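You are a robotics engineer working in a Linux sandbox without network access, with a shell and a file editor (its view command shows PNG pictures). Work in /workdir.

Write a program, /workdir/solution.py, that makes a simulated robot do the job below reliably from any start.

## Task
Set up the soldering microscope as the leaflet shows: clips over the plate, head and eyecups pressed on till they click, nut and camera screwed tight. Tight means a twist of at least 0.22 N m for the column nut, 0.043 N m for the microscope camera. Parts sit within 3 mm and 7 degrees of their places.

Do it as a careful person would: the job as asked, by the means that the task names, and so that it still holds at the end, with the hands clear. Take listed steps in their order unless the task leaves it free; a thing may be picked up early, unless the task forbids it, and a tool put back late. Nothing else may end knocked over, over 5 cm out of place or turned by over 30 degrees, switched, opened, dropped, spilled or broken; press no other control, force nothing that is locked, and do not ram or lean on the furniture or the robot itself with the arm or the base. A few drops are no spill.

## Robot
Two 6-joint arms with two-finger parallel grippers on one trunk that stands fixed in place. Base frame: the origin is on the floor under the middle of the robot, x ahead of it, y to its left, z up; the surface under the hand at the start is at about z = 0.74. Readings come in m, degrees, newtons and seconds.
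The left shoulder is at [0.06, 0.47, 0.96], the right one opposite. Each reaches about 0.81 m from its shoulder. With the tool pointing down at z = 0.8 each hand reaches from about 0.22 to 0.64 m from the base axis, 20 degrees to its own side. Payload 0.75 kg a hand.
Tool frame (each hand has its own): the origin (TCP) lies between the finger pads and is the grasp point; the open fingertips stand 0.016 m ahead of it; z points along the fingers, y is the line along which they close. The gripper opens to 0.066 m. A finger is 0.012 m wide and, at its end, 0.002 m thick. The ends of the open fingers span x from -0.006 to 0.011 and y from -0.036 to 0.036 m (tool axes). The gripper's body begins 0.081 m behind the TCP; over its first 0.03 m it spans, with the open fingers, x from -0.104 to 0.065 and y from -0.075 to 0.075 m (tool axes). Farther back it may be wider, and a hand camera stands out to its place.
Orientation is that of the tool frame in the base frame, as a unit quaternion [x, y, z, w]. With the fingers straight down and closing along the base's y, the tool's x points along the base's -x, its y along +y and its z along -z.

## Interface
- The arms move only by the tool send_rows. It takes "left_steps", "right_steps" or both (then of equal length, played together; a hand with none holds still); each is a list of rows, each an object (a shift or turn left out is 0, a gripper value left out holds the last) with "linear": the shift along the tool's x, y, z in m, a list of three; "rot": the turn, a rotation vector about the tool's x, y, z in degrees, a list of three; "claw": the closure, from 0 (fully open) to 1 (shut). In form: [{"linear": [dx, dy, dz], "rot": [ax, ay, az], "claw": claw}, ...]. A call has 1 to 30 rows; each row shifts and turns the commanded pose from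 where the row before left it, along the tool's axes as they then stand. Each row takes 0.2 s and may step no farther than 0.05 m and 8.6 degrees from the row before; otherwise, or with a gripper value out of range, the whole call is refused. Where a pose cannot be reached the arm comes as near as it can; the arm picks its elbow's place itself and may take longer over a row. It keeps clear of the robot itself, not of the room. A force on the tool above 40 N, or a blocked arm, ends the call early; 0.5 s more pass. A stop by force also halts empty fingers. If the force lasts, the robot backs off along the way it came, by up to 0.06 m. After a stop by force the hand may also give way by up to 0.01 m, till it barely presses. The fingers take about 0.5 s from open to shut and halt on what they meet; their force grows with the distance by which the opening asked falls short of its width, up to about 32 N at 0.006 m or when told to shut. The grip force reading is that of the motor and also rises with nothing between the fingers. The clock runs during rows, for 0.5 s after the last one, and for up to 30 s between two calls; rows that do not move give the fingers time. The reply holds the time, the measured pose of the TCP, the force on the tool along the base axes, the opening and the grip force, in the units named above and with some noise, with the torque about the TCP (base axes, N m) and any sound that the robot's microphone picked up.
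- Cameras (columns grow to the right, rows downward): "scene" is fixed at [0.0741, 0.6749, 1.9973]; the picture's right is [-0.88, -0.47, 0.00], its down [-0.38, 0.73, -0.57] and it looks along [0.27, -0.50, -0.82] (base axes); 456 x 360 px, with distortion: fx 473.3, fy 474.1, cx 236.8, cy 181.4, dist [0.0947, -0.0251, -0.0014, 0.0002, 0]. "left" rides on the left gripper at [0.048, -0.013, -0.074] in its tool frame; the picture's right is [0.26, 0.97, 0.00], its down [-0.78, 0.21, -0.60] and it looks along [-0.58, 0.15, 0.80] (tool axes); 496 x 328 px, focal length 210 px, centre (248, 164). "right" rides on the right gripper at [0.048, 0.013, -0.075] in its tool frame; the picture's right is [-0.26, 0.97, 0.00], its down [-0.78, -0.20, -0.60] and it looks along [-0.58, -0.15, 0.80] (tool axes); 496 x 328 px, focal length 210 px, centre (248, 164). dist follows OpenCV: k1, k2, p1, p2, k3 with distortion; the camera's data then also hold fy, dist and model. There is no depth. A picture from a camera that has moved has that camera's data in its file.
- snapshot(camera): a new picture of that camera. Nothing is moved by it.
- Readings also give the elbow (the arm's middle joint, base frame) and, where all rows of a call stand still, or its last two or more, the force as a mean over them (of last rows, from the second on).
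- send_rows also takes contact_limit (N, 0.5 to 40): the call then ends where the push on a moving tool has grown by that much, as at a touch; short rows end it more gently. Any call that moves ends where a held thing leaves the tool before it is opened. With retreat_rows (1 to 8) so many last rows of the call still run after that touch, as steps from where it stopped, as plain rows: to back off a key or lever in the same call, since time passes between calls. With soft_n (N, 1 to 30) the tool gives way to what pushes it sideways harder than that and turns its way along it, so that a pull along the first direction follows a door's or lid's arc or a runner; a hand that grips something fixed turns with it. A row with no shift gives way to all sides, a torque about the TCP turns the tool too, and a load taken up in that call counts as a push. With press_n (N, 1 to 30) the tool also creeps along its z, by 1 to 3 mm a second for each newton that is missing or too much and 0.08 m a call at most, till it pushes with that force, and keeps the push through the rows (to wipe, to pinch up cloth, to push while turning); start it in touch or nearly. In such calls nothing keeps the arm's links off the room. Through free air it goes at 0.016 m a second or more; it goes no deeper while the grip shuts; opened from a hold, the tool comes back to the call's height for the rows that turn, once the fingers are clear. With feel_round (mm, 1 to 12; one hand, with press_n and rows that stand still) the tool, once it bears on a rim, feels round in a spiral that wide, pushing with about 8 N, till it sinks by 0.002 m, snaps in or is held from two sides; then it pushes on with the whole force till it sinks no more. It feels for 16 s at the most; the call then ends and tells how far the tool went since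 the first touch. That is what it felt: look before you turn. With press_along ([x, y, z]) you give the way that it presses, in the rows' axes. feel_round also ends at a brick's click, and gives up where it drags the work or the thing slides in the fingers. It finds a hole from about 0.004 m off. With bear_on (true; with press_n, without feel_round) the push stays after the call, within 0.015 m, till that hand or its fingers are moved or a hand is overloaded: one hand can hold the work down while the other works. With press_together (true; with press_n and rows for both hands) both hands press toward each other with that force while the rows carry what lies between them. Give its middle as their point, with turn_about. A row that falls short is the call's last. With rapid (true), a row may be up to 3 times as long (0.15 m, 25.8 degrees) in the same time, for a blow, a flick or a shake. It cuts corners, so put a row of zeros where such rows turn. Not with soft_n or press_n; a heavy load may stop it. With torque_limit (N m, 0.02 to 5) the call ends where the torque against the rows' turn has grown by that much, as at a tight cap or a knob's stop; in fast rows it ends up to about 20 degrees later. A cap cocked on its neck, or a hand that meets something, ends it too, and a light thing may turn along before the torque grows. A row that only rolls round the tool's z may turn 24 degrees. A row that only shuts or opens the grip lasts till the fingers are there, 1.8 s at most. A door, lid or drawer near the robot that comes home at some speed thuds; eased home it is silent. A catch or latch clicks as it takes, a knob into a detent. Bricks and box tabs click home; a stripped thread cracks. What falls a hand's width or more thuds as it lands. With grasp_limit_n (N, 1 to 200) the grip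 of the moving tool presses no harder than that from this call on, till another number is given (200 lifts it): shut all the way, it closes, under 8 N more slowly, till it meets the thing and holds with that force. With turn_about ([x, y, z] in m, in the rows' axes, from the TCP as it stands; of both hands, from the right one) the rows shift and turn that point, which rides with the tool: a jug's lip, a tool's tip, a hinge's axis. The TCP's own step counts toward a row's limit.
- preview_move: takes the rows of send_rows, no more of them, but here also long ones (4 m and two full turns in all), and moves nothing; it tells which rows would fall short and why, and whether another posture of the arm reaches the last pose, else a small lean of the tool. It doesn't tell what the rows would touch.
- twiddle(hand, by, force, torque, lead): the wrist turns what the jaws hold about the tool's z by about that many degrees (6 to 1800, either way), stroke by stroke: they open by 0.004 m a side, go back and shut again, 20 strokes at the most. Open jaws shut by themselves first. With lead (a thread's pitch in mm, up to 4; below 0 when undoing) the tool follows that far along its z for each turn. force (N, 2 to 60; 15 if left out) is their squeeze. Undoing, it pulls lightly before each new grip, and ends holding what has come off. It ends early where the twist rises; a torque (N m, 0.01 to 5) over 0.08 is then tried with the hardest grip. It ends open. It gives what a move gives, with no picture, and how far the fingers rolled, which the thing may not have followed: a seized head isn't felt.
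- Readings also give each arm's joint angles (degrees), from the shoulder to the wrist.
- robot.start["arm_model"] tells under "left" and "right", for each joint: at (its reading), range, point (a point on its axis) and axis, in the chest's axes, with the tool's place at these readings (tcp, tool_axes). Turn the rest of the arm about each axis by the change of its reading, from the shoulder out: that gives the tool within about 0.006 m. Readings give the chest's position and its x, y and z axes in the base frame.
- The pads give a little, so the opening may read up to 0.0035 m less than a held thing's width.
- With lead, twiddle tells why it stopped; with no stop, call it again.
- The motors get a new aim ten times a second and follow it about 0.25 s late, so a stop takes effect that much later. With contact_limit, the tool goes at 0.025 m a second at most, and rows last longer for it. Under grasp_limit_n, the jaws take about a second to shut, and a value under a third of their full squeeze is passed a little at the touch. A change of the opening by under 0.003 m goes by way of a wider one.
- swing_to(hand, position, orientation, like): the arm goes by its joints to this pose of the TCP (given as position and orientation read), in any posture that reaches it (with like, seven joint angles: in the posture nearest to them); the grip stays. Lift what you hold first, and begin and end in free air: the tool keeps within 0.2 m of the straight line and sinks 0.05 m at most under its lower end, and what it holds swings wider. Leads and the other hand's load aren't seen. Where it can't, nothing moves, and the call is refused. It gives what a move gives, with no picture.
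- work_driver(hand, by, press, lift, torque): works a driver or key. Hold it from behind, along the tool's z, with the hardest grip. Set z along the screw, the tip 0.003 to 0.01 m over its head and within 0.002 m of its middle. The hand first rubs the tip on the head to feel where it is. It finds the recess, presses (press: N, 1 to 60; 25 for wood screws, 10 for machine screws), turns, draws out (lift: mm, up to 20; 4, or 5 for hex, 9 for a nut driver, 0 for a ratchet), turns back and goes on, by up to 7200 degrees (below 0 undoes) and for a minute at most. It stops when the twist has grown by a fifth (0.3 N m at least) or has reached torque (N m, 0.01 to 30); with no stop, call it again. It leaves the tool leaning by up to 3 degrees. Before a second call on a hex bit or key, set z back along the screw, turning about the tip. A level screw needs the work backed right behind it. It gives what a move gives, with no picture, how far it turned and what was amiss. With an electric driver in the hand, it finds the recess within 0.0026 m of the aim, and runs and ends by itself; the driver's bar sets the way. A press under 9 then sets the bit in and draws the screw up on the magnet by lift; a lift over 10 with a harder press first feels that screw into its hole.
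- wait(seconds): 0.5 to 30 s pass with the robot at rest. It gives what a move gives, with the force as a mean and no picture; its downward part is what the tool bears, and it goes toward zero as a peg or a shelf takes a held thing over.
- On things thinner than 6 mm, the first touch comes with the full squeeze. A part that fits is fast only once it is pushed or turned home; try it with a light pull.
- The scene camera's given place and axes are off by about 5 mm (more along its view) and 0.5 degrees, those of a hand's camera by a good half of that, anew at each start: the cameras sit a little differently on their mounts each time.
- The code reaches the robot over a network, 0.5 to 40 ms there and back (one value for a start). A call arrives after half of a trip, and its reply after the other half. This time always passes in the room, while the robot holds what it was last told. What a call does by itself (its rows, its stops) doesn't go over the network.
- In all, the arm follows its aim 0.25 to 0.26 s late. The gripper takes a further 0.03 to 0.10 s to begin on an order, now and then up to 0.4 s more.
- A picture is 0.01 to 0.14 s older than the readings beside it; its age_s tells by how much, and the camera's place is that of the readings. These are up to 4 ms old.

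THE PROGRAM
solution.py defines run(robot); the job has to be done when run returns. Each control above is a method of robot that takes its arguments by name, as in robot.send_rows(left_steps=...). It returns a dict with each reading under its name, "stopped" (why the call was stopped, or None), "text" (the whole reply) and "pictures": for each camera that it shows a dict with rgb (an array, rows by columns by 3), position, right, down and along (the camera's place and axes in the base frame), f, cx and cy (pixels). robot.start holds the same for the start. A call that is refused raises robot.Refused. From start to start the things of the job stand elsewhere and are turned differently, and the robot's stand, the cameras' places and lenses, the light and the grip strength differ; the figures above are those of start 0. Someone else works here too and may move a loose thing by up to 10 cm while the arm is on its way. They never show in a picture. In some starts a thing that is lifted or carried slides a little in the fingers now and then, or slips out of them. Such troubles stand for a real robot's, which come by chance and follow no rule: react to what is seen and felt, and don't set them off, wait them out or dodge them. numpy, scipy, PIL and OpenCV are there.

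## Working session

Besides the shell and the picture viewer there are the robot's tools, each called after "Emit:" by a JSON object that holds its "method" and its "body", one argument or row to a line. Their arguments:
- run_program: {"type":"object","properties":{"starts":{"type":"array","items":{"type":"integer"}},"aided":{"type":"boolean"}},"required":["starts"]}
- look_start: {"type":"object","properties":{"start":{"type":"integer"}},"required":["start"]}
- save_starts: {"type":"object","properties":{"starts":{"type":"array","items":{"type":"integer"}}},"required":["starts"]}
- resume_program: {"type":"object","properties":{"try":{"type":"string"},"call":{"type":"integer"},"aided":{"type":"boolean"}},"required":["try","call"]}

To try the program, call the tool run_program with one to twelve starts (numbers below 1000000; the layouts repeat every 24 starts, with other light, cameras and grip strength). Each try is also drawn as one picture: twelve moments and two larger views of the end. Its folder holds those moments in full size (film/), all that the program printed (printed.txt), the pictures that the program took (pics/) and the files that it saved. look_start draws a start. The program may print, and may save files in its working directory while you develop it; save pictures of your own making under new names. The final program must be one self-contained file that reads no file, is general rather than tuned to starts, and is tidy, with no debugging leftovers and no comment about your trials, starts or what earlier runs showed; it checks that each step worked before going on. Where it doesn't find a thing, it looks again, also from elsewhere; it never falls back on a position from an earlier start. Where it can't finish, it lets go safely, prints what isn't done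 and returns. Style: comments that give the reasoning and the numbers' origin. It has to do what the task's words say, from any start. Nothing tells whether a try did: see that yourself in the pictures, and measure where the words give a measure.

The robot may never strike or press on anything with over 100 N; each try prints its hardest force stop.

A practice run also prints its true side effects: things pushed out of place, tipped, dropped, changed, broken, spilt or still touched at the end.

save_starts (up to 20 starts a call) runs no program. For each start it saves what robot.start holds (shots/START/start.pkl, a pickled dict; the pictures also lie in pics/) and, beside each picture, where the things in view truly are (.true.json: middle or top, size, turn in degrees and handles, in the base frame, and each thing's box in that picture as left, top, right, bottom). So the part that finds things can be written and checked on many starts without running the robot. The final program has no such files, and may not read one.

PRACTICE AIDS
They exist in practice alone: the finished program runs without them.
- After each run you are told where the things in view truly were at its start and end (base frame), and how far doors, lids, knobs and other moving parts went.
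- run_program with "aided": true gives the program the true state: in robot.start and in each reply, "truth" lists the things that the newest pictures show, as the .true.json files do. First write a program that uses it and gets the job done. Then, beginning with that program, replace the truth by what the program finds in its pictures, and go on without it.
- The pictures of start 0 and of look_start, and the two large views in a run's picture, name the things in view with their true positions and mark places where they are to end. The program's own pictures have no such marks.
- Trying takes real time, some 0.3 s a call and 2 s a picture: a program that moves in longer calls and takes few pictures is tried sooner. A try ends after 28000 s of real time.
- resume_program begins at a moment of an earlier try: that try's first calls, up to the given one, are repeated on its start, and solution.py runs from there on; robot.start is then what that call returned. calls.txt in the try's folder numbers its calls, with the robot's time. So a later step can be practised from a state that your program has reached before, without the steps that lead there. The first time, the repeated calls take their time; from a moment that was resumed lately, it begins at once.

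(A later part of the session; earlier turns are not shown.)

```bash
cd /workdir; cat src/g_arm.py
```

```text
# ---------------------------------------------------------------- knowing where a hand truly is

class Calibration:
    """What lies between the motors' readings and the true poses of tool and camera: the place of
    the arm's foot, an offset in each joint and the camera's seat on the gripper."""

    def __init__(self, chain, mount):
        self.chain, self.given = chain, mount
        self.samples = []
        # The stated errors of joints (some degrees) and mount (some mm); the foot's allowance
        # also takes up the scene camera's error in placing the board.
        self.prior = np.zeros((18, 18))
        self.prior[:6, :6] = information(np.eye(4), 12, 0.8)
        self.prior[6:12, 6:12] = np.eye(6) / (2 * DEG) ** 2
        self.prior[12:, 12:] = information(mount, (3, 3, 6), 0.3)
        self.spread = np.linalg.inv(self.prior)
        self.set(np.zeros(18))

    def set(self, values):
        foot = pose(None, self.chain.shoulder)
        self.values, self.offsets = values, values[6:12]
        self.base, self.mount = twist(foot, values[:6]) @ inv(foot), twist(self.given, values[12:])

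    def tool(self, q):
        return self.base @ self.chain.forward(q + self.offsets)

    def slopes(self, q):
        """How the camera's pose changes with each of the 18 values."""
        T = self.tool(q)
        eye, J = (T @ self.mount)[:3, 3], np.zeros((6, 18))
        J[:, :6] = np.eye(6)
        J[:3, 3:6] = np.cross(eye - self.chain.shoulder, np.eye(3))
        J[:, 6:12] = np.kron(np.eye(2), self.base[:3, :3]) @ self.chain.jacobian(q + self.offsets, apply(inv(self.base), eye))
        J[:, 12:] = np.kron(np.eye(2), T[:3, :3])
        return J

    def doubt(self, q):
        """Covariance of the camera's pose as the readings give it."""
        J = self.slopes(q)
        return J @ self.spread @ J.T + UNMODELLED

    def learn(self, views):
        """Takes in views whose cameras were fitted to the scene. Those that disagree with the rest count little."""
        self.samples = [v for v in self.samples if v not in views] + list(views)
        for _ in range(4):
            held, pull = self.prior.copy(), -self.prior @ self.values
            for view in self.samples:
                J, miss = self.slopes(view.q), difference(view.T, self.tool(view.q) @ self.mount)
                weight = np.linalg.inv(view.covariance + UNMODELLED)
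                if len(self.samples) > 3:
                    weight /= 1 + miss @ weight @ miss / 20
                held, pull = held + J.T @ weight @ J, pull + J.T @ weight @ miss
            self.spread = np.linalg.inv(held)
            self.set(self.values + self.spread @ pull)


UNMODELLED = np.diag([0.4 * MM] * 3 + [0.1 * DEG] * 3) ** 2      # the scatter that the 18 values leave


# ---------------------------------------------------------------- moving a soft arm

STIFFNESS = np.array([43, 265, 227, 10, 37, 10.0])      # N m per radian of each joint's servo


class Slack:
    """A joint comes to rest short of its command: by its sag under the arm's weight and a load, and by friction
    against the way it last went. A Kalman filter for each joint follows sag, friction and a rest,
    beginning with the values that slow sweeps of the joints give."""

    SCATTER = np.array([0.1, 0.13, 0.18, 0.14, 0.19, 0.18]) * DEG       # what no model foretells of one move

    def __init__(self):
        self.state = np.array([[0, 0.157, 0.157, 0, 0, 0], [0.17, 0.78, 0.3, 0.2, 0.2, 0.18], [0] * 6]).T * DEG
        self.spread = np.array([np.diag([0.01, 0.04 + 0.1 * half / DEG, 0.05]) ** 2 * DEG ** 2 for half in self.state[:, 1]])

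    def terms(self, weight, load, way):
        loaded = np.where(np.arange(6) == 1, 0.55 + 0.07 * np.abs(weight + load), 1)       # the shoulder rubs more under load
        return np.stack([weight, -way * loaded, np.ones_like(way)], -1)

    def lag(self, weight, load, way):
        return (self.terms(weight, load, way) * self.state).sum(-1) + load / STIFFNESS

    def forget(self, amount):
        """In another posture, or with another load, the rest is another."""
        self.spread += np.diag([0, 0.015, 0.06]) ** 2 * DEG ** 2 * amount

    def reset(self):
        self.state[:, 2] = self.spread[:, 2] = self.spread[:, :, 2] = 0
        self.spread[:, 2, 2] = (0.06 * DEG) ** 2

    def learn(self, weight, load, way, lag):
        h = self.terms(weight, load, way)
        surprise = np.clip(lag - self.lag(weight, load, way), -0.7 * DEG, 0.7 * DEG) * np.abs(way)
        # A surprise far beyond the scatter means that the command has shifted, as it may with a fixed thing in the fingers.
        self.spread[:, 2, 2] += np.maximum(surprise ** 2 - (2 * self.SCATTER) ** 2, 0) / 2
        pull = np.einsum("jab,jb->ja", self.spread, h)
        gain = pull / ((pull * h).sum(1) + self.SCATTER ** 2)[:, None] * np.abs(way)[:, None]
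        self.state += gain * surprise[:, None]
        self.spread -= gain[:, :, None] * pull[:, None, :]


class Arm:
    WIDEST = 66 * MM

    def __init__(self, robot, side, scene):
        self.robot, self.side, self.scene = robot, side, scene
        self.chain = Chain(robot.start["arm_model"][side], scene.trunk.T[:3, 3])
        self.held = self.hold = self.grasp = None       # a part, its pose in the tool's axes and how it was meant to be held
        self.source, self.retried = None, 0     # where that part lay, and how often placing it went wrong
        self.bound_for_seat = False             # or for a rest
        self.engaged = None                     # the part that the fingers are round
        self.snaps = 0                          # how many catches were heard to take
        self.strength = 7.8                     # N m that the shoulder lifts surely; friction stalls it from 8 on
        self.read(robot.start)
        self.cal = Calibration(self.chain, inv(self.chain.forward(self.q)) @ View(robot.start["pictures"][side]).T)
        self.slack = Slack()
        self.command = self.resting()           # the joint angles last asked for
        self.local = np.eye(4)                  # what the latest picture adds to the calibration
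        outward = np.sign(self.chain.shoulder[1])
        self.parking = np.array([25 * outward, -25, 100, 0, 90, 0]) * DEG

    # -------- readings

    def read(self, reply):
        self.reply = reply
        self.snaps += any(sound in reply.get("heard", "") for sound in ("snap", "click"))
        T = pose(Rotation.from_quat(reply[self.side + "_orientation"]).as_matrix(), reply[self.side + "_position"])
        coarse = np.array(reply[self.side + "_joint angles"])[Chain.MOVING] * DEG * self.chain.signs
        # The pose is read more finely than the joints, and agrees with them except near a singular posture.
        fine = self.chain.solve(T, coarse)
        self.q = fine if fine is not None and np.abs(fine - coarse).max() < 1.5 * DEG else coarse
        self.opening = reply[self.side + "_gripper_width"]
        if self.held is not None:
            self.held.T = self.tool() @ self.hold

    def tool(self, q=None):
        return self.local @ self.cal.tool(self.q if q is None else q)

    def angles(self, T):
        """Joint readings at which the tool is truly at these poses, the wrist bent the usual way."""
        return self.chain.solve_all(inv(self.local @ self.cal.base) @ T)[..., 0, :] - self.cal.offsets

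    def room(self, q):
        """Degrees left to a joint's stop or to a straight wrist, at which its rolls would race."""
        return np.minimum(self.chain.room(q), np.nan_to_num(np.degrees(q[..., 4]) - 8, nan=-99))

    def look(self):
        view = View(self.robot.snapshot(camera=self.side)["pictures"][self.side])
        view.arm, view.q = self, self.q.copy()
        view.near = [Thing(finger_shape(self.opening), inv(self.cal.mount), "fingers")]
        self.expect(view)
        return view

    def expect(self, view):
        """Puts a view's camera where the readings have it."""
        view.T = self.cal.tool(view.q) @ self.cal.mount
        view.prior, view.info = view.T.copy(), np.linalg.inv(self.cal.doubt(view.q))

    # -------- commands

    def call(self, method, **arguments):
        try:
            reply = method(**arguments)
        except self.robot.Refused as refusal:
            raise NoWay(f"the {self.side} arm refused a move: {refusal}")
        self.read(reply)
        if reply["stopped"]:
            self.command = self.q               # a stop sets the command to the measured pose
            self.slack.reset()
            raise Trouble(f"the {self.side} arm was stopped: {reply['stopped']}")
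        if any("out of reach" in key for key in reply):
            self.slack.reset()
            self.command = self.resting()
            raise Trouble(f"the {self.side} arm fell short")

    def torque(self, q, force, point):
        """What a force at a point of the held part puts on each joint."""
        point = (self.chain.forward(q) @ self.hold @ np.r_[point, 1])[..., :3]
        return force @ self.chain.jacobian(q, point)[..., :3, :]

    def weights(self, q):
        """The joints' torques from the arm's own weight and from that of the held part."""
        load = 0 * q if self.held is None else self.torque(q, -9.81 * self.held.mass * EZ, self.held.shape.middle)
        return self.chain.weight(q), load

    def spare(self, q, part):
        """N m that the shoulder has left for rising with a part in the hand. Its sag shows the arm to weigh 0.73 of the typical."""
        reach = np.linalg.norm((self.chain.forward(q)[..., :3, 3] - self.chain.shoulder)[..., :2], axis=-1)
        return self.strength - 0.73 * self.chain.weight(q)[..., 1] - (0 if part is None else 9.81 * part.mass * reach)

    def resting(self):
        """The command under which the arm stays as it is and presses on nothing."""
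        return self.q - self.slack.lag(*self.weights(self.q), np.zeros(6))

    def anchor(self):
        """Rows are steps from the last command; this makes that command known. For free air only."""
        self.slack.reset()
        command = self.resting()
        T = self.chain.forward(command)
        self.call(self.robot.swing_to, hand=self.side, position=T[:3, 3].tolist(),
                  orientation=Rotation.from_matrix(T[:3, :3]).as_quat().tolist(), like=list(self.reply[self.side + "_joint angles"]))
        self.command = command

    def rows_to(self, commands):
        """The rows that take the command through these joint angles."""
        last, rows = self.command, []
        for command in commands:
            whole = difference(self.chain.forward(command), self.chain.forward(last))
            pieces = int(max(np.linalg.norm(whole[:3]) / 0.046, np.linalg.norm(whole[3:]) / (8.2 * DEG))) + 1
            along = self.chain.forward(np.linspace(last, command, pieces + 1))
            steps = [inv(a) @ b for a, b in zip(along, along[1:])]
            rows += [{"linear": D[:3, 3].tolist(), "rot": (rotvec(D[:3, :3]) / DEG).tolist()} for D in steps]
            last = command
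        self.command = last
        return rows

    def send(self, rows, **limits):
        for first in range(0, len(rows), 30):
            self.call(self.robot.send_rows, **{self.side + "_steps": rows[first:first + 30]}, **limits)

    def play(self, path, push=np.zeros((1, 6)), free=True):
        """Leads the joints along a path of readings, one a row. `push` is a torque (N m, per row and
        joint) that they are to exert on top. A joint with less far to go than its scatter is left in
        the middle of its friction, where it stays put."""
        path = np.atleast_2d(path)
        ways, way, reached = [], np.clip(push[-1] / 0.2, -1, 1), self.q
        for q in path:
            going = np.abs(q - reached) > 0.6 * Slack.SCATTER
            way, reached = np.where(going, np.sign(q - reached), way), np.where(going, q, reached)
            ways.append(way)
        weight, load = self.weights(path)
        self.send(self.rows_to(path - self.slack.lag(weight, load - push, np.array(ways))))
        if free:
            self.slack.learn(*self.weights(self.q), way, self.q - self.command)

    def straight(self, T, step):
        """The joints' path for a straight move of the tool, `step` m a row."""
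        here = self.tool()
        whole = difference(T, here)
        count = int(max(np.linalg.norm(whole[:3]), 0.2 * np.linalg.norm(whole[3:])) / step) + 1
        path = self.angles(np.array([twist(here, whole * k / count) for k in range(1, count + 1)]))
        if self.chain.room(path).min() < min(self.chain.room(self.q) - 0.5, 1) \
                or np.abs(np.diff(np.vstack([self.q, path]), axis=0)).max() > 40 * DEG:
            raise NoWay(f"the {self.side} arm does not reach that far")
        return path

    def line(self, T, step=15 * MM, free=True):
        self.play(self.straight(T, step), free=free)

    def edge(self, by, locked=()):
        """Shifts the hand without some joints, and without those that would pass a stop; it tilts a little for that."""
        path, free = [self.q], ~np.isin(np.arange(6), locked)
        while len(path) <= 6:
            J = self.chain.jacobian(path[-1]) * np.outer([1, 1, 1, 0.04, 0.04, 0.04], free)
            q = path[-1] + np.clip(np.linalg.lstsq(J, np.r_[by / 6, 0, 0, 0], rcond=1e-6)[0], -5 * DEG, 5 * DEG) * free
            blocked = self.chain.rooms(q) < np.minimum(self.chain.rooms(path[-1]), 2)
            free &= ~blocked
            path += [] if blocked.any() else [q]
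        self.play(path, free=False)

    def retreat(self, T, step, free=True):
        """Draws the hand back to a pose, straight if it can."""
        try:
            self.line(T, step, free)
        except NoWay:
            self.edge(T[:3, 3] - self.tool()[:3, 3])

    def hoist(self, rise):
        """Lifts the held part. Where that is too much for the shoulder, elbow and wrist do it."""
        if self.spare(self.q, self.held) > 0:
            self.retreat(moved(self.tool(), rise * EZ), 8 * MM)
        else:
            self.edge(rise * EZ, locked=[1])

    def reach(self, T, step):
        """A straight move that is corrected once if need be. Returns the distance that is left."""
        for _ in range(2):
            self.line(T, step)
            miss = np.linalg.norm(self.tool()[:3, 3] - T[:3, 3])
            if miss < 1.6 * MM:
                break
        return miss

    def grip(self, opening, newtons=200):
        """Sets the fingers; the joints are eased first, or the jolt would set them sliding."""
        claw = float(np.clip(1 - opening / self.WIDEST, 0, 1))
        self.send(self.rows_to([self.resting()]) + [{"claw": claw}], grasp_limit_n=newtons)

    # -------- keeping clear

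    def gaps(self, q, opening, cargo=None, skip=(), tips=0.0):
        """For postures (n, 6): how near the hand, the forearm and points that ride with the tool come to anything.
        The fingertips, whose place is known best, may be granted more, most of all at the ground, which they may touch."""
        T, joints, _ = self.chain.frames(q + self.cal.offsets)
        balls = hand_balls(round(opening, 3))
        if cargo is not None:
            balls = np.vstack([balls, np.c_[cargo, np.zeros(len(cargo))]])
        links = np.concatenate([np.linspace(joints[:, 2], joints[:, 4], 8, axis=1),
                                np.linspace(joints[:, 1], joints[:, 2], 6, axis=1)[:, 3:5]], 1)
        points = np.concatenate([carry(T, balls[:, :3]), links], 1)
        granted, radii = np.r_[tips * (balls[:, 2] > 0), np.zeros(links.shape[1])], np.r_[balls[:, 3], [32 * MM] * links.shape[1]]
        return self.scene.clearance(apply(self.local @ self.cal.base, points), radii, skip, granted)

    def route(self, goal, margin=16 * MM):
        """A path of readings to the goal: the shortest way over raised postures that keeps clear.
        The margin covers the lag at full speed; a narrow way is gone slowly and does with less."""
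        cargo = None if self.held is None else apply(self.hold, self.held.skin)

        def gaps(q):
            return self.gaps(q, self.opening, cargo, [self.held])

        def extent(a, b):
            return np.abs(b - a) @ [0.5, 0.45, 0.35, 0.12, 0.2, 0.08]       # how far the hand's parts go, at most

        nodes = [self.q, goal]
        for q in (self.q, goal):
            T = self.tool(q)
            inward = unit((self.chain.shoulder - T[:3, 3]) * [1, 1, 0])
            nodes += [self.angles(moved(T, up * EZ + back * inward))
                      for up, back in ((.04, 0), (.1, 0), (.2, 0), (.05, .05), (.12, .1), (.25, .15))]
            nodes += [np.r_[q[0], self.parking[1:3], q[3:]], np.r_[q[0], self.parking[1:]]]
        if self.spare(self.q, self.held) < 0.2:             # folding the hand inward relieves the shoulder
            waist, shoulder, elbow, roll, pitch, spin = self.q
            for raised, folded in grid([6, 14, 30], [25, 50, 75, 100]) * DEG:
                wrist = [roll * 0.5 ** (folded / (25 * DEG)), min(pitch + folded, 120 * DEG), spin]
                nodes += [np.r_[waist, shoulder - back, max(elbow - raised, 23 * DEG) + back, wrist] for back in (0, 25 * DEG)]
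        nodes = np.array(nodes[:2] + [q for q in nodes[2:] if self.room(q) > 3])
        own = gaps(nodes)
        length = np.array([[extent(a, b) + 0.03 for b in nodes] for a in nodes])
        legs = {}
        while True:
            total, before = dijkstra(length, indices=0, return_predecessors=True)
            if not np.isfinite(total[1]) and margin > 7 * MM:
                return self.route(goal, 0.63 * margin)
            if not np.isfinite(total[1]):
                raise NoWay(f"the {self.side} arm finds no free way")
            stops = [1]
            while stops[0] != 0:
                stops.insert(0, before[stops[0]])
            for a, b in zip(stops, stops[1:]):
                if (a, b) not in legs:
                    u = np.linspace(0, 1, int(length[a, b] / 0.015) + 2)
                    q = nodes[a] + u[:, None] * (nodes[b] - nodes[a])
                    need = np.full(len(u), margin)
                    for end, far in ((a, u), (b, 1 - u)):
                        if end < 2:             # next to a tight start or goal less has to do
                            need = np.minimum(need, own[end] - 2 * MM + 6 * margin * far * length[a, b])
                    legs[a, b] = q, gaps(q)
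                    stalls = q[-1, 1] < q[0, 1] and self.spare(q, self.held).min() < 0
                    if stalls or (legs[a, b][1] < need).any():
                        length[a, b] = np.inf
                        break
            else:
                return np.vstack([self.paced(*legs[leg]) for leg in zip(stops, stops[1:])])

    def paced(self, q, gaps):
        """Rows along a leg: full speed in the open, slower near things, at both ends and for a laden shoulder that rises."""
        T = self.chain.forward(q)
        steps = np.array([difference(b, a) for a, b in zip(T, T[1:])])
        cost = np.maximum(np.linalg.norm(steps[:, :3], axis=1) / 0.04, np.linalg.norm(steps[:, 3:], axis=1) / (7.5 * DEG))
        cost = np.maximum(cost, np.abs(np.diff(q, axis=0)).max(1) / (12 * DEG))
        cost = np.maximum(cost, -np.diff(q[:, 1]) / DEG / (1 + 2.2 * np.maximum(self.spare(q[1:], self.held), 0)))
        cost = np.r_[0, np.cumsum(cost * np.clip(28 * MM / np.maximum(gaps[1:], MM), 1, 2.5) + 1e-9)]
        count = int(cost[-1]) + 2
        sizes = np.minimum(1, 0.5 + np.minimum(np.arange(count), np.arange(count)[::-1]))
        marks = np.cumsum(sizes) / sizes.sum() * cost[-1]
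        return np.stack([np.interp(marks, cost, column) for column in q.T], 1)

    def travel(self, goal, anchored=True):
        """Goes through free air to a posture, or to the posture for a pose."""
        self.local = np.eye(4)
        goal = self.angles(goal) if goal.ndim == 2 else goal
        if self.room(goal) < 0:
            raise NoWay(f"the {self.side} arm does not reach that far")
        path = self.route(goal)
        if anchored:
            self.anchor()
        self.slack.forget(1)
        try:
            self.play(path, free=False)
        except Trouble:
            self.strength -= 0.2 * (self.spare(self.q, self.held) < 1)          # it may have stalled
            raise
        if np.abs(self.q - goal).max() > 4 * DEG:
            raise Trouble(f"the {self.side} arm fell short")

    @property
    def parked(self):
        return np.abs(self.q - self.parking).max() < 4 * DEG

    def park(self):
        if not self.parked:
            self.travel(self.parking)
```

```bash
cd /workdir; cat src/h_survey.py src/i_find.py
```

```text
# ---------------------------------------------------------------- a first look round

WORK_X, WORK_Y = (-0.19, 0.38), (-0.59, 0.59)           # the bench within the arms' reach, in the board's axes


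def sweep(T, xs, ys, yaws, score):
    """Slides a pose over the table to where it scores best, on a coarse grid and then on a fine one."""
    for fine in (False, True):
        tried = grid(xs, ys, yaws)
        places = poses(turns(EZ, tried[:, 2])[:, :3, :3] @ T[:3, :3], T[:3, 3] + tried * [1, 1, 0])
        T = places[score(T, places, fine).argmax()]
        xs, ys, yaws = (np.linspace(-1.5, 1.5, 13) * (line[1] - line[0]) for line in (xs, ys, yaws))
    return T


def find_board(view, scene):
    """The board with the stand, by their edges in the scene camera's picture."""
    def score(T, places, fine):
        scene.set_board(T)
        outline = Outline(view, [scene.trunk] + scene.fixed, scene.marks, spacing=3, most=40)
        return edge_scores(view, outline, inv(view.T) @ places @ inv(T) @ view.T, 1.2 if fine else 2.5)

    scene.set_board(sweep(shift(0.42, 0, TABLE_Z + BOARD_THICKNESS), np.arange(-.16, .17, .012), np.arange(-.36, .37, .012),
                          np.arange(-30, 31, 2.5), score))


def find_leaflet(views, scene):
    """The leaflet behind the board: where the pictures are bright just within its outline and less so just outside.
    An arm may hide it from any one camera, so all pictures count."""
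    ups, acrosses = np.linspace(25, 270, 7), np.linspace(-190, 190, 8)

    def outline(grown):
        points = np.vstack([grid([0], [-210 - grown, 210 + grown], ups), grid([0], acrosses, [-grown, 297 + grown])])
        return apply(turn(EY, 30), points * MM)

    def score(_, places, fine):
        total = np.zeros(len(places))
        for view in views:
            red = view.smooth(1)[..., 0]                # the blue table is dark in it
            paper, seen = np.minimum(red / np.quantile(red, 0.97), 1), inv(view.T) @ places
            within, outside = (view.pixels(carry(seen, outline(k * (4 if fine else 10)))) for k in (-1, 1))
            total += ((lookup(paper, within) - lookup(paper, outside)) * view.inside(within) * view.inside(outside)).sum(1)
        return total

    scene.leaflet.T = sweep(scene.board.T @ at(180, 300, -8), np.arange(-.03, .13, .015), np.arange(-.24, .25, .015),
                            np.arange(-24, 25, 3), score)


def in_sight(arm, q, points):
    """Which points the hand's camera would show in these postures, with their offsets from it."""
    cameras = arm.cal.tool(q) @ arm.cal.mount
    offsets = points - cameras[:, None, :3, 3]
    local = offsets @ cameras[:, :3, :3]
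    u, v = (local[..., k] / np.maximum(local[..., 2], 1e-4) for k in (0, 1))
    # The open fingers leave free the picture's top and a strip down its middle.
    free = (v < -0.28) | (np.abs(u) < 0.24)
    return free & (np.abs(u) < 1.1) & (np.abs(v) < 0.72) & (local[..., 2] > 0.04), offsets


def outlooks(arm, centres, distances, rng):
    """Free postures from which the hand's camera looks at these points from various sides."""
    count = len(centres)
    outward = np.degrees(np.arctan2(*(centres - arm.chain.shoulder)[:, 1::-1].T))
    T = (turns(EZ, outward + rng.uniform(-70, 70, count)) @ turns(EY, 180 - rng.uniform(-15, 55, count))
         @ turns(EZ, rng.uniform(-100, 100, count)))
    ray = arm.cal.mount[:3, :3] @ unit([0, -0.45, 1])
    T[:, :3, 3] = centres - np.einsum("nij,nj->ni", T[:, :3, :3], arm.cal.mount[:3, 3] + np.outer(distances, ray))
    q = arm.angles(T)
    return q[(arm.room(q) > 8) & (np.abs(q[:, 3]) < 80 * DEG) & (np.abs(q[:, 5]) < 130 * DEG)]


def plan_survey(arms, scene, spots, views, count, distances, rng):
    """Postures that, added to some views, see each of the spots from near by and from several sides."""
    def sightings(arm, q):
        seen, offsets = in_sight(arm, q, spots)
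        far, ray = np.linalg.norm(offsets, axis=2), unit(offsets)
        return (np.eye(3) - ray[..., None] * ray[..., None, :]) * (seen * (0.3 / np.maximum(far, 0.2)) ** 3)[..., None, None]

    options, gains, balls = [], [], hand_balls(Arm.WIDEST)
    for arm in arms:
        q = outlooks(arm, spots[rng.integers(len(spots), size=2500)], rng.uniform(*distances, 2500), rng)
        # Parts may stand anywhere: the hand stays 25 mm above the tallest.
        q = q[(carry(arm.cal.tool(q), balls[:, :3])[..., 2] - balls[:, 3]).min(1) > TABLE_Z + 0.123][:300]
        q = q[arm.gaps(q, Arm.WIDEST) > 25 * MM]
        gains.append(sightings(arm, q))
        options += [(arm, posture) for posture in q]
    gains, chosen = np.concatenate(gains), []
    known = sum((sightings(view.arm, view.q[None])[0] for view in views), np.tile(0.3 * np.eye(3), (len(spots), 1, 1)))
    for _ in range(min(count, len(options))):
        best = np.trace(np.linalg.inv(known + gains), axis1=2, axis2=3).sum(1).argmin()
        known, gains[best] = known + gains[best], 0
        chosen.append(options[best])
    return chosen


def in_turn(postures, start):
    """Orders postures so that each is near the one before."""
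    left, ordered = list(postures), []
    while left:
        start = left.pop(int(np.argmin([np.abs(q - start).max() for q in left])))
        ordered.append(start)
    return ordered


def orient(view, scene):
    """Fits a hand camera's pose to the board and the stand, and teaches its arm. Returns whether that worked."""
    view.arm.expect(view)
    doubt = 2.5 * np.degrees(np.sqrt(np.diag(np.linalg.inv(view.info))[3:].max()))
    if doubt > 1.5:
        aim_camera(view, scene.things, scene.marks, min(np.ceil(doubt) + 1, 8))
    view.info = np.linalg.inv(np.linalg.inv(view.info) + 25 * UNMODELLED)
    found = fit([view], scene.things, {}, scene.marks, (8, 5, 3, 2) if doubt > 1.5 else (5, 3, 2))
    share, count = np.array(list(found.values())).T
    good = count.sum() > 60 and share @ count > 0.45 * count.sum()
    if good:
        view.arm.cal.learn([view])
    return good


def tour(scene, planned):
    """Takes a picture from each planned posture."""
    views = []
    for arm in sorted(scene.arms, key=lambda arm: arm.parked):
        for k, posture in enumerate(in_turn([q for owner, q in planned if owner is arm], arm.q)):
            try:
                scene.use(arm).travel(posture, anchored=k == 0)
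            except NoWay:
                continue
            views.append(arm.look())
            orient(views[-1], scene)
    for view in views:
        view.arm.expect(view)
        view.info = None
    return views


def bench_spots(scene):
    spots = apply(scene.board.T, grid(np.arange(*WORK_X, .045)[:-1] + .03, np.arange(*WORK_Y, .045)[:-2] + .05, [0.02]))
    near = np.min([np.linalg.norm(spots - arm.chain.shoulder, axis=1) for arm in scene.arms], 0) < 0.74
    return spots[near & (scene.clearance(spots[:, None] + 0.08 * EZ, 0.04, [scene.stand] + scene.parts) > 0)]


def first_survey(robot, scene, rng):
    """Pictures of the whole bench from the hands' cameras, which are calibrated on the way."""
    overviews, planned = [View(robot.start["pictures"]["scene"])], []
    find_board(overviews[0], scene)
    find_leaflet(overviews, scene)
    scene.use(None)
    overviews.append(View(robot.snapshot(camera="scene")["pictures"]["scene"]))
    find_board(overviews[1], scene)
    find_leaflet(overviews, scene)
    for arm in scene.arms:
        # The stand has the most edges, so the first looks go to it, from sides as different as may be.
        q = outlooks(arm, np.tile(apply(scene.stand.T, [-0.03, 0, 0.02]), (600, 1)), rng.uniform(0.27, 0.33, 600), rng)
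        q = q[(arm.gaps(q, Arm.WIDEST) > 29 * MM) & (arm.cal.tool(q)[:, 2, 3] > TABLE_Z + 0.18)]
        planned += [(arm, q[k]) for k in (np.abs(q[:, 5]).argmin(), q[:, 5].argmin(), q[:, 5].argmax())]
    views = tour(scene, planned)
    find_leaflet(overviews + views, scene)
    views += tour(scene, plan_survey(scene.arms, scene, bench_spots(scene), views, 16, (0.24, 0.36), rng))
    for view in views:
        orient(view, scene)
    for view in views:
        view.arm.expect(view)
        view.info = None
    find_leaflet(views, scene)
    fit(views, scene.things, {scene.leaflet: information(scene.leaflet.T, (15, 15, 2), (0.5, 1.5, 3))}, (), (12, 8, 4, 2))
    return views


# ---------------------------------------------------------------- finding the parts

PALETTE = np.array([WHITE, BLACK, RED, YELLOW, GREEN, BLUE, NAVY, STEEL], float)


def tint(rgb):
    """A colour as its hue (three shares of its brightness) and the logarithm of that brightness."""
    lifted = np.asarray(rgb, np.float32)[..., :3] + 14          # keeps the hue of dark pixels calm
    level = lifted.mean(-1, keepdims=True)
    return np.concatenate([lifted / level, np.log(level)], -1)


def likeness(seen, wanted, darker, lighter, hue):
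    """0 to 1: whether a tint can be the wanted one, in shade or in full light."""
    hue = hue + 0.22 * np.linalg.norm(wanted[..., :3] - 1, axis=-1)
    level = seen[..., 3] - wanted[..., 3]
    off = np.maximum(np.maximum(-level - darker, level - lighter), 0) / 0.13
    return np.exp(-0.5 * (((seen[..., :3] - wanted[..., :3]) ** 2).sum(-1) / hue ** 2 + off ** 2))


def palette_table():
    """How well each colour, in steps of 4, matches each of the palette; sides get as little as a fifth of the light."""
    seen = tint(np.indices((64,) * 3).reshape(3, -1).T * 4 + 2)
    dimmest = [0.6, 0.1, 0.25, 0.35, 0.2, 0.35, 0.2, 0.3]
    return np.stack([np.max([likeness(seen, tint(colour * light), 0.15, 0.15, 0.07) for light in np.geomspace(low, 1.25, 6)], 0)
                     for colour, low in zip(PALETTE, dimmest)], -1)


MATCHES = palette_table()


def evidence(view, scene):
    """For each pixel: how much it speaks for (up to 1) or against (to -1) an unknown thing of each
    colour of the palette, and the depth of the known thing behind it (0 where it tells nothing)."""
    width, height = view.size
    uv = grid(np.arange(0, height, 2), np.arange(0, width, 2))[:, ::-1] + 0.5
    placed = view.placed(scene.things)
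    depth, colour, which = cast(view, placed, uv)
    plain = np.isin(which, [k for k, (thing, _) in enumerate(placed) if thing in (scene.table, scene.board, scene.stand)])
    gain = np.median(lookup(view.rgb, uv)[plain] / colour[plain, :3], 0) if plain.sum() > 300 else np.ones(3)
    rgb = np.clip(view.rgb / gain, 0, 255).astype(np.uint8)

    def full(values):
        return cv2.resize(values.astype(np.float32).reshape((height + 1) // 2, (width + 1) // 2, -1), (width, height),
                          interpolation=cv2.INTER_NEAREST)

    seen, expected = tint(rgb), tint(full(colour[:, :3]))
    match = MATCHES[(rgb >> 2) @ np.array([4096, 64, 1])]
    usual = likeness(seen, expected, 0.55, 0.2, 0.045)[..., None]
    votes = match * (1 - usual) - usual * (1 - match)
    # Steel, and white in the shade, are as grey as the board; they show by streaks where the board is smooth.
    level = cv2.cvtColor(rgb, cv2.COLOR_RGB2GRAY)
    streaks = cv2.absdiff(level, cv2.medianBlur(level, 11)) / (level + np.float32(14))
    smooth = usual[..., 0] * np.exp(-0.5 * (cv2.GaussianBlur(streaks, (0, 0), 0.8) / 0.06) ** 2)
    mirrored = np.maximum(match[..., -1], 0.85 * (1 - match[..., 1:5].max(-1)))         # steel also mirrors the blue table
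    votes[..., -1] = mirrored * (1 - smooth) - smooth
    votes[..., 0] = match[..., 0] * (1 - smooth) - smooth * (1 - 0.6 * match[..., 0])
    # Along the known things' own edges a pixel's doubt in their places would pass for something new.
    busy = cv2.morphologyEx(expected, cv2.MORPH_GRADIENT, np.ones((5, 5))).max(-1) > 0.1
    return votes, np.where(busy, 0, full(np.where(plain, depth, 0)))


class Volume:
    """For each 4 mm cell over the bench and each colour: whether the pictures agree that it is there."""

    STEP = 4 * MM

    def __init__(self, scene, views):
        self.scene, self.corner = scene, scene.board.T @ shift(WORK_X[0], WORK_Y[0], -6 * MM)
        self.size = (np.array([np.ptp(WORK_X), np.ptp(WORK_Y), 0.1]) / self.STEP).astype(int)
        cells = np.indices(self.size, np.float32).reshape(3, -1) * np.float32(self.STEP)
        votes, weights = np.zeros((cells.shape[1], len(PALETTE)), np.float32), np.zeros(cells.shape[1], np.float32)
        for view in views:
            said, depth = evidence(view, scene)
            M = (inv(view.T) @ self.corner).astype(np.float32)
            x, y, z = M[:3, :3] @ cells + M[:3, 3:]
            scale = np.float32(view.f) / np.maximum(z, 0.02)
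            u, v = x * scale + np.float32(view.centre[0] + 0.5), y * scale + np.float32(view.centre[1] + 0.5)
            cell = np.flatnonzero((z > 0.04) & (z < 0.6) & (u >= 0) & (u < view.size[0]) & (v >= 0) & (v < view.size[1]))
            pixel = v[cell].astype(int) * view.size[0] + u[cell].astype(int)
            open_to = z[cell] < depth.ravel()[pixel]
            cell, pixel = cell[open_to], pixel[open_to]
            weight = np.minimum(0.28 / z[cell], 1.3) ** 2
            votes[cell] += said.reshape(-1, len(PALETTE))[pixel] * weight[:, None]
            weights[cell] += weight
        votes /= weights[:, None] + 0.8
        behind, aside, _ = apply(inv(scene.leaflet.T) @ self.corner, cells.T).T
        votes[(behind > -8 * MM) & (np.abs(aside) < 0.225)] = -0.3              # the leaflet and its prop
        self.votes = np.ascontiguousarray(votes.T).reshape(-1, *self.size)
        # Steel shows thinner than it is, while ghosts are thick; so it counts by how it stands out from what is round it.
        self.votes[-1] -= 0.5 * cv2.GaussianBlur(self.votes[-1], (0, 0), 2.5) * (weights / (weights + 0.8)).reshape(self.size)

    def scores(self, T, points, colours):
        """The mean vote for coloured points at each of many poses."""
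        where = carry(inv(self.corner) @ T, points) / self.STEP
        total = sum(map_coordinates(self.votes[k], np.moveaxis(where[:, colours == k], -1, 0), order=1).sum(1)
                    for k in set(colours))
        return total / len(points)

    def clear(self, thing):
        """Takes away the votes that a newly found thing accounts for."""
        middle = apply(inv(self.corner), thing.middle) / self.STEP
        reach = thing.shape.radius / self.STEP + 2
        cells = grid(*[np.arange(max(0, int(m - reach)), min(n, int(m + reach) + 1)) for m, n in zip(middle, self.size)])
        inside = cells[thing.shape.distance(apply(inv(thing.T) @ self.corner, cells * self.STEP)) < 4 * MM].astype(int)
        self.votes[(slice(None), *inside.T)] = -0.3

    def peaks(self, colours, count, height=0.1):
        """The places where the votes for some colours are thickest, 30 mm apart at least."""
        strength = np.maximum(self.votes[colours, :, :, :int(height / self.STEP)].max(0) - 0.1, 0) ** 2
        plan, found = cv2.GaussianBlur(strength.sum(2), (0, 0), 1.5), []
        least = max(0.04 * plan.max(), 0.004)
        while len(found) < count and plan.max() > least:
            i, j = np.unravel_index(plan.argmax(), plan.shape)
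            found.append(np.array([i, j, strength[max(i - 2, 0):i + 3, max(j - 2, 0):j + 3].sum((0, 1)).argmax()]))
            cv2.circle(plan, (int(j), int(i)), int(30 * MM / self.STEP), 0, -1)
        return apply(self.corner, np.reshape(found, (-1, 3)) * self.STEP)

    def guesses(self, shape, key, rng):
        """The likeliest distinct poses of a shape, whose colour `key` stands out most, best first."""
        points, colours = speckles(shape, 160)
        key = (PALETTE == key).all(1).argmax()
        n, seeds = 9000 if np.abs(shape.middle[:2]).max() > MM else 3000, []
        for peak in self.peaks([key], 12, 2 * shape.radius + 8 * MM):
            # Random poses that put a point of that colour there: upright, lying, upside down or leaning.
            lean = rng.choice([0, 90, 180], n, p=[0.35, 0.55, 0.1]) + rng.normal(size=n) * rng.choice([2, 22], n, p=[0.65, 0.35])
            spin = np.where(rng.random(n) < 0.7, rng.choice([90, 270], n), rng.uniform(0, 360, n))     # mostly on a flank
            R = Rotation.from_euler("ZYZ", np.c_[rng.uniform(0, 360, n), lean, spin], degrees=True).as_matrix()
            place = peak + rng.normal(size=(n, 3)) * 3 * MM - np.einsum("nij,nj->ni", R, rng.choice(points[colours == key], n))
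            place[:, 2] = self.scene.ground(place + R @ shape.middle) - (R[:, 2] @ points.T).min(1)
            T = poses(R, place)
            seeds += list(T[distinct(T, self.scores(T, points[::3], colours[::3]), shape, 3)])
        if not seeds:
            return []
        T = np.array(seeds)
        best = self.scores(T, points, colours)
        for size in np.geomspace(1, 0.15, 8):
            step = rng.normal(size=(len(T) * 30, 6)) * size * np.repeat([3 * MM, 9 * DEG], 3)
            nudge = poses(Rotation.from_rotvec(step[:, 3:]).as_matrix(), step[:, :3])
            tried = T.repeat(30, 0) @ pose(None, shape.middle) @ nudge @ pose(None, -shape.middle)
            scores = self.scores(tried, points, colours).reshape(len(T), 30)
            better = scores.max(1) > best
            T[better] = tried[scores.argmax(1) + 30 * np.arange(len(T))][better]
            best = np.maximum(best, scores.max(1))
        return [T[k] for k in distinct(T, best, shape, 10) if best[k] > 0.5 * best.max()]


def speckles(shape, count):
    """Points on a shape with the numbers of their colours in the palette."""
    points, faces = shape.surface(count)
    return points, np.linalg.norm(tint(shape.colours[faces])[:, None] - tint(PALETTE), axis=2).argmin(1)


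def distinct(T, scores, shape, count):
    """The best of many poses that differ in place, in their axis or in the lie of what sticks out."""
    tips = carry(T, np.array([[0, 0, 0], [0, 0, 2 * shape.middle[2]], shape.middle * [3, 3, 1]]))
    scores, chosen = scores.copy(), []
    while len(chosen) < count and scores.max() > -np.inf:
        chosen.append(scores.argmax())
        apart = np.linalg.norm(tips - tips[chosen[-1]], axis=2).max(1)
        scores[(apart < 0.5 * shape.radius) & (T[:, :3, 2] @ T[chosen[-1], :3, 2] > 0.7)] = -np.inf
    return chosen


def best_views(views, thing, count):
    """The views that show a thing largest, clear of the fingers."""
    points, worth = apply(thing.T, thing.shape.surface(12)[0]), []
    for view in views:
        local = apply(inv(view.T), points)
        uv = view.pixels(local)
        free = view.inside(uv) & (local[:, 2] > 0.03)
        if free.any():
            free &= cast(view, [(t, t.T) for t in view.near], uv.clip(0, view.size))[2] < 0
        worth.append(free.mean() / np.linalg.norm(local, axis=1).mean())
    return [views[k] for k in np.argsort(worth)[::-1][:count] if worth[k] > 0.6]


def pointer_votes(part, views, scene):
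    """For each turn of a part, in steps of 2 degrees: how much the pictures' edges speak for or against its leaf
    or key being there. Where that would be hidden they say nothing; one clear picture gives about 0.4."""
    body, pointer = POINTERS[part.shape]
    others, votes = [t for t in scene.things if t is not part] + [Thing(body, part.T)], np.zeros((18, 10))
    for view in views:
        for sector in range(len(votes)):
            tried = Thing(pointer, part.T @ turn(EZ, 20 * sector + 9))
            outline, seen = Outline(view, others + [tried], [tried], spacing=1.5), inv(view.T) @ tried.T
            if len(outline.uv):
                scores = edge_scores(view, outline, seen @ turns(EZ, range(-9, 10, 2)) @ inv(seen), 1.0)
                votes[sector] += (scores - 0.3) * min(len(outline.uv) / 30, 1)
    return votes.ravel()


def levelled(part, scene):
    """The nearest pose in which a part stands or lies flat on the ground."""
    axis, middle = part.T[:3, 2], part.middle
    T = pose(align(axis, axis * ([0, 0, 1] if abs(axis[2]) > 0.7 else [1, 1, 0])) @ part.T[:3, :3])
    if part.shape is CLIP and abs(axis[2]) <= 0.7:      # it rolls until its leaf, 4 degrees below level, meets the ground
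        T = T @ turn(EZ, -np.sign(T[2, 1]) * (4 + np.degrees(np.arcsin(T[2, 0]))))
    T = moved(T, middle - apply(T, part.shape.middle))
    skin = apply(T, part.shape.vertices)
    return moved(T, (scene.ground(skin) - skin[:, 2]).max() * EZ)


def recognise(part, guesses, volume, views, scene):
    """Puts a part at the best of some guessed poses and their twins, and returns how convincing that is:
    the share of its edges that the pictures show, half its colours' votes, less for not resting on anything."""
    others, points = [t for t in scene.things if t is not part], speckles(part.shape, 700)

    def judged(T, shift_mm=6, turn_deg=15):
        part.T = T
        doubt = information(np.eye(4), shift_mm, turn_deg, part.middle - T[:3, 3])
        share, count = fit(best_views(views, part, 5), others + [part], {part: doubt}, (), (6, 3, 2))[part]
        skin = apply(part.T, part.shape.vertices)
        afloat = abs((skin[:, 2] - scene.ground(skin)).min())
        colour = volume.scores(part.T[None], *points)[0]
        doubt = np.clip(20 * afloat - 0.05, 0, 0.15) + 0.1 * (part.key is STEEL)            # any streak passes for steel
        return share * count / (count + 25) + 0.5 * colour - doubt, part.T

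    results = [(0.0, part.T)]
    for T in guesses:
        results.append(judged(T))
        if results[-1][0] > 0.9:
            break
    score, T = max(results, key=lambda result: result[0])
    if score > 0.35 and len(part.twins):
        twins = T @ part.twins
        results += [judged(twins[k]) for k in np.argsort(-volume.scores(twins, *points))[:5]]
    score, part.T = max(results, key=lambda result: result[0])
    if score > 0.35 and part.shape is ZOOM:
        score, part.T = judged(part.T @ turn(EZ, 2 * pointer_votes(part, best_views(views, part, 8), scene).argmax()))
    if score > 0.35:                            # most parts lie flat, which pictures from afar show poorly
        free, flat = part.T, judged(levelled(part, scene), (4, 4, 0.3), (0.5, 0.5, 10))
        score, part.T = max([(score, free), flat], key=lambda result: result[0] + 0.06 * (result is flat))
    if part.flip is not None and part.T[2, 2] < 0:
        part.T = part.T @ part.flip
    if part.shape is NUT and part.T[2, 2] < -0.7:       # its narrow base shows from near by only
        part.T = part.T @ about(8.35, EX, 180)
    return score


def identify(wanted, views, scene, rng, bar):
    """Looks for parts in some views; those that convince are put into the scene. Plain colours go first, then
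    big parts before small ones, which would fit inside them. Big parts leave ghosts in the votes round them, which
    would drown the small clips; so those, and what was missed, get fresh votes."""
    earlier = [part for part in wanted if part in scene.parts]
    scene.parts = [part for part in scene.parts if part not in wanted]
    wanted = sorted(wanted, key=lambda part: (part not in earlier, part.key in (BLACK, STEEL), -part.shape.areas.sum()))
    for batch in ([part for part in wanted if part.shape is not CLIP], wanted):
        batch = [part for part in batch if part not in scene.parts]
        volume = Volume(scene, views) if batch else None
        for part in batch:
            score = recognise(part, [part.T], volume, views, scene) if part in earlier else 0
            if score < bar:
                score = recognise(part, volume.guesses(part.shape, part.key, rng), volume, views, scene)
            part.score = score
            if score > bar and all(other.shape.distance(apply(inv(other.T), part.middle[None]))[0] > 0 for other in scene.parts):
                scene.parts.append(part)
                volume.clear(part)


def find_parts(wanted, views, scene, rng, rounds):
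    """Finds parts in the views at hand, then checks them, and seeks the rest, in closer ones."""
    for turn_number in range(rounds):
        identify(wanted, views, scene, rng, max(0.7 - 0.04 * turn_number, 0.55))
        missing = [part for part in wanted if part not in scene.parts]
        if turn_number > 0:
            wanted = missing
        if not wanted or turn_number == rounds - 1:
            break
        spots = [part.middle for part in wanted if part not in missing]
        if missing:
            spots += list(Volume(scene, views).peaks(np.arange(len(PALETTE)), 2 + 2 * len(missing)))
        if spots:
            count = int(np.clip(len(spots) * 0.8, 2, 14))
            views = views + tour(scene, plan_survey(scene.arms, scene, np.array(spots), views, count, (0.17, 0.27), rng))
    return not missing
```

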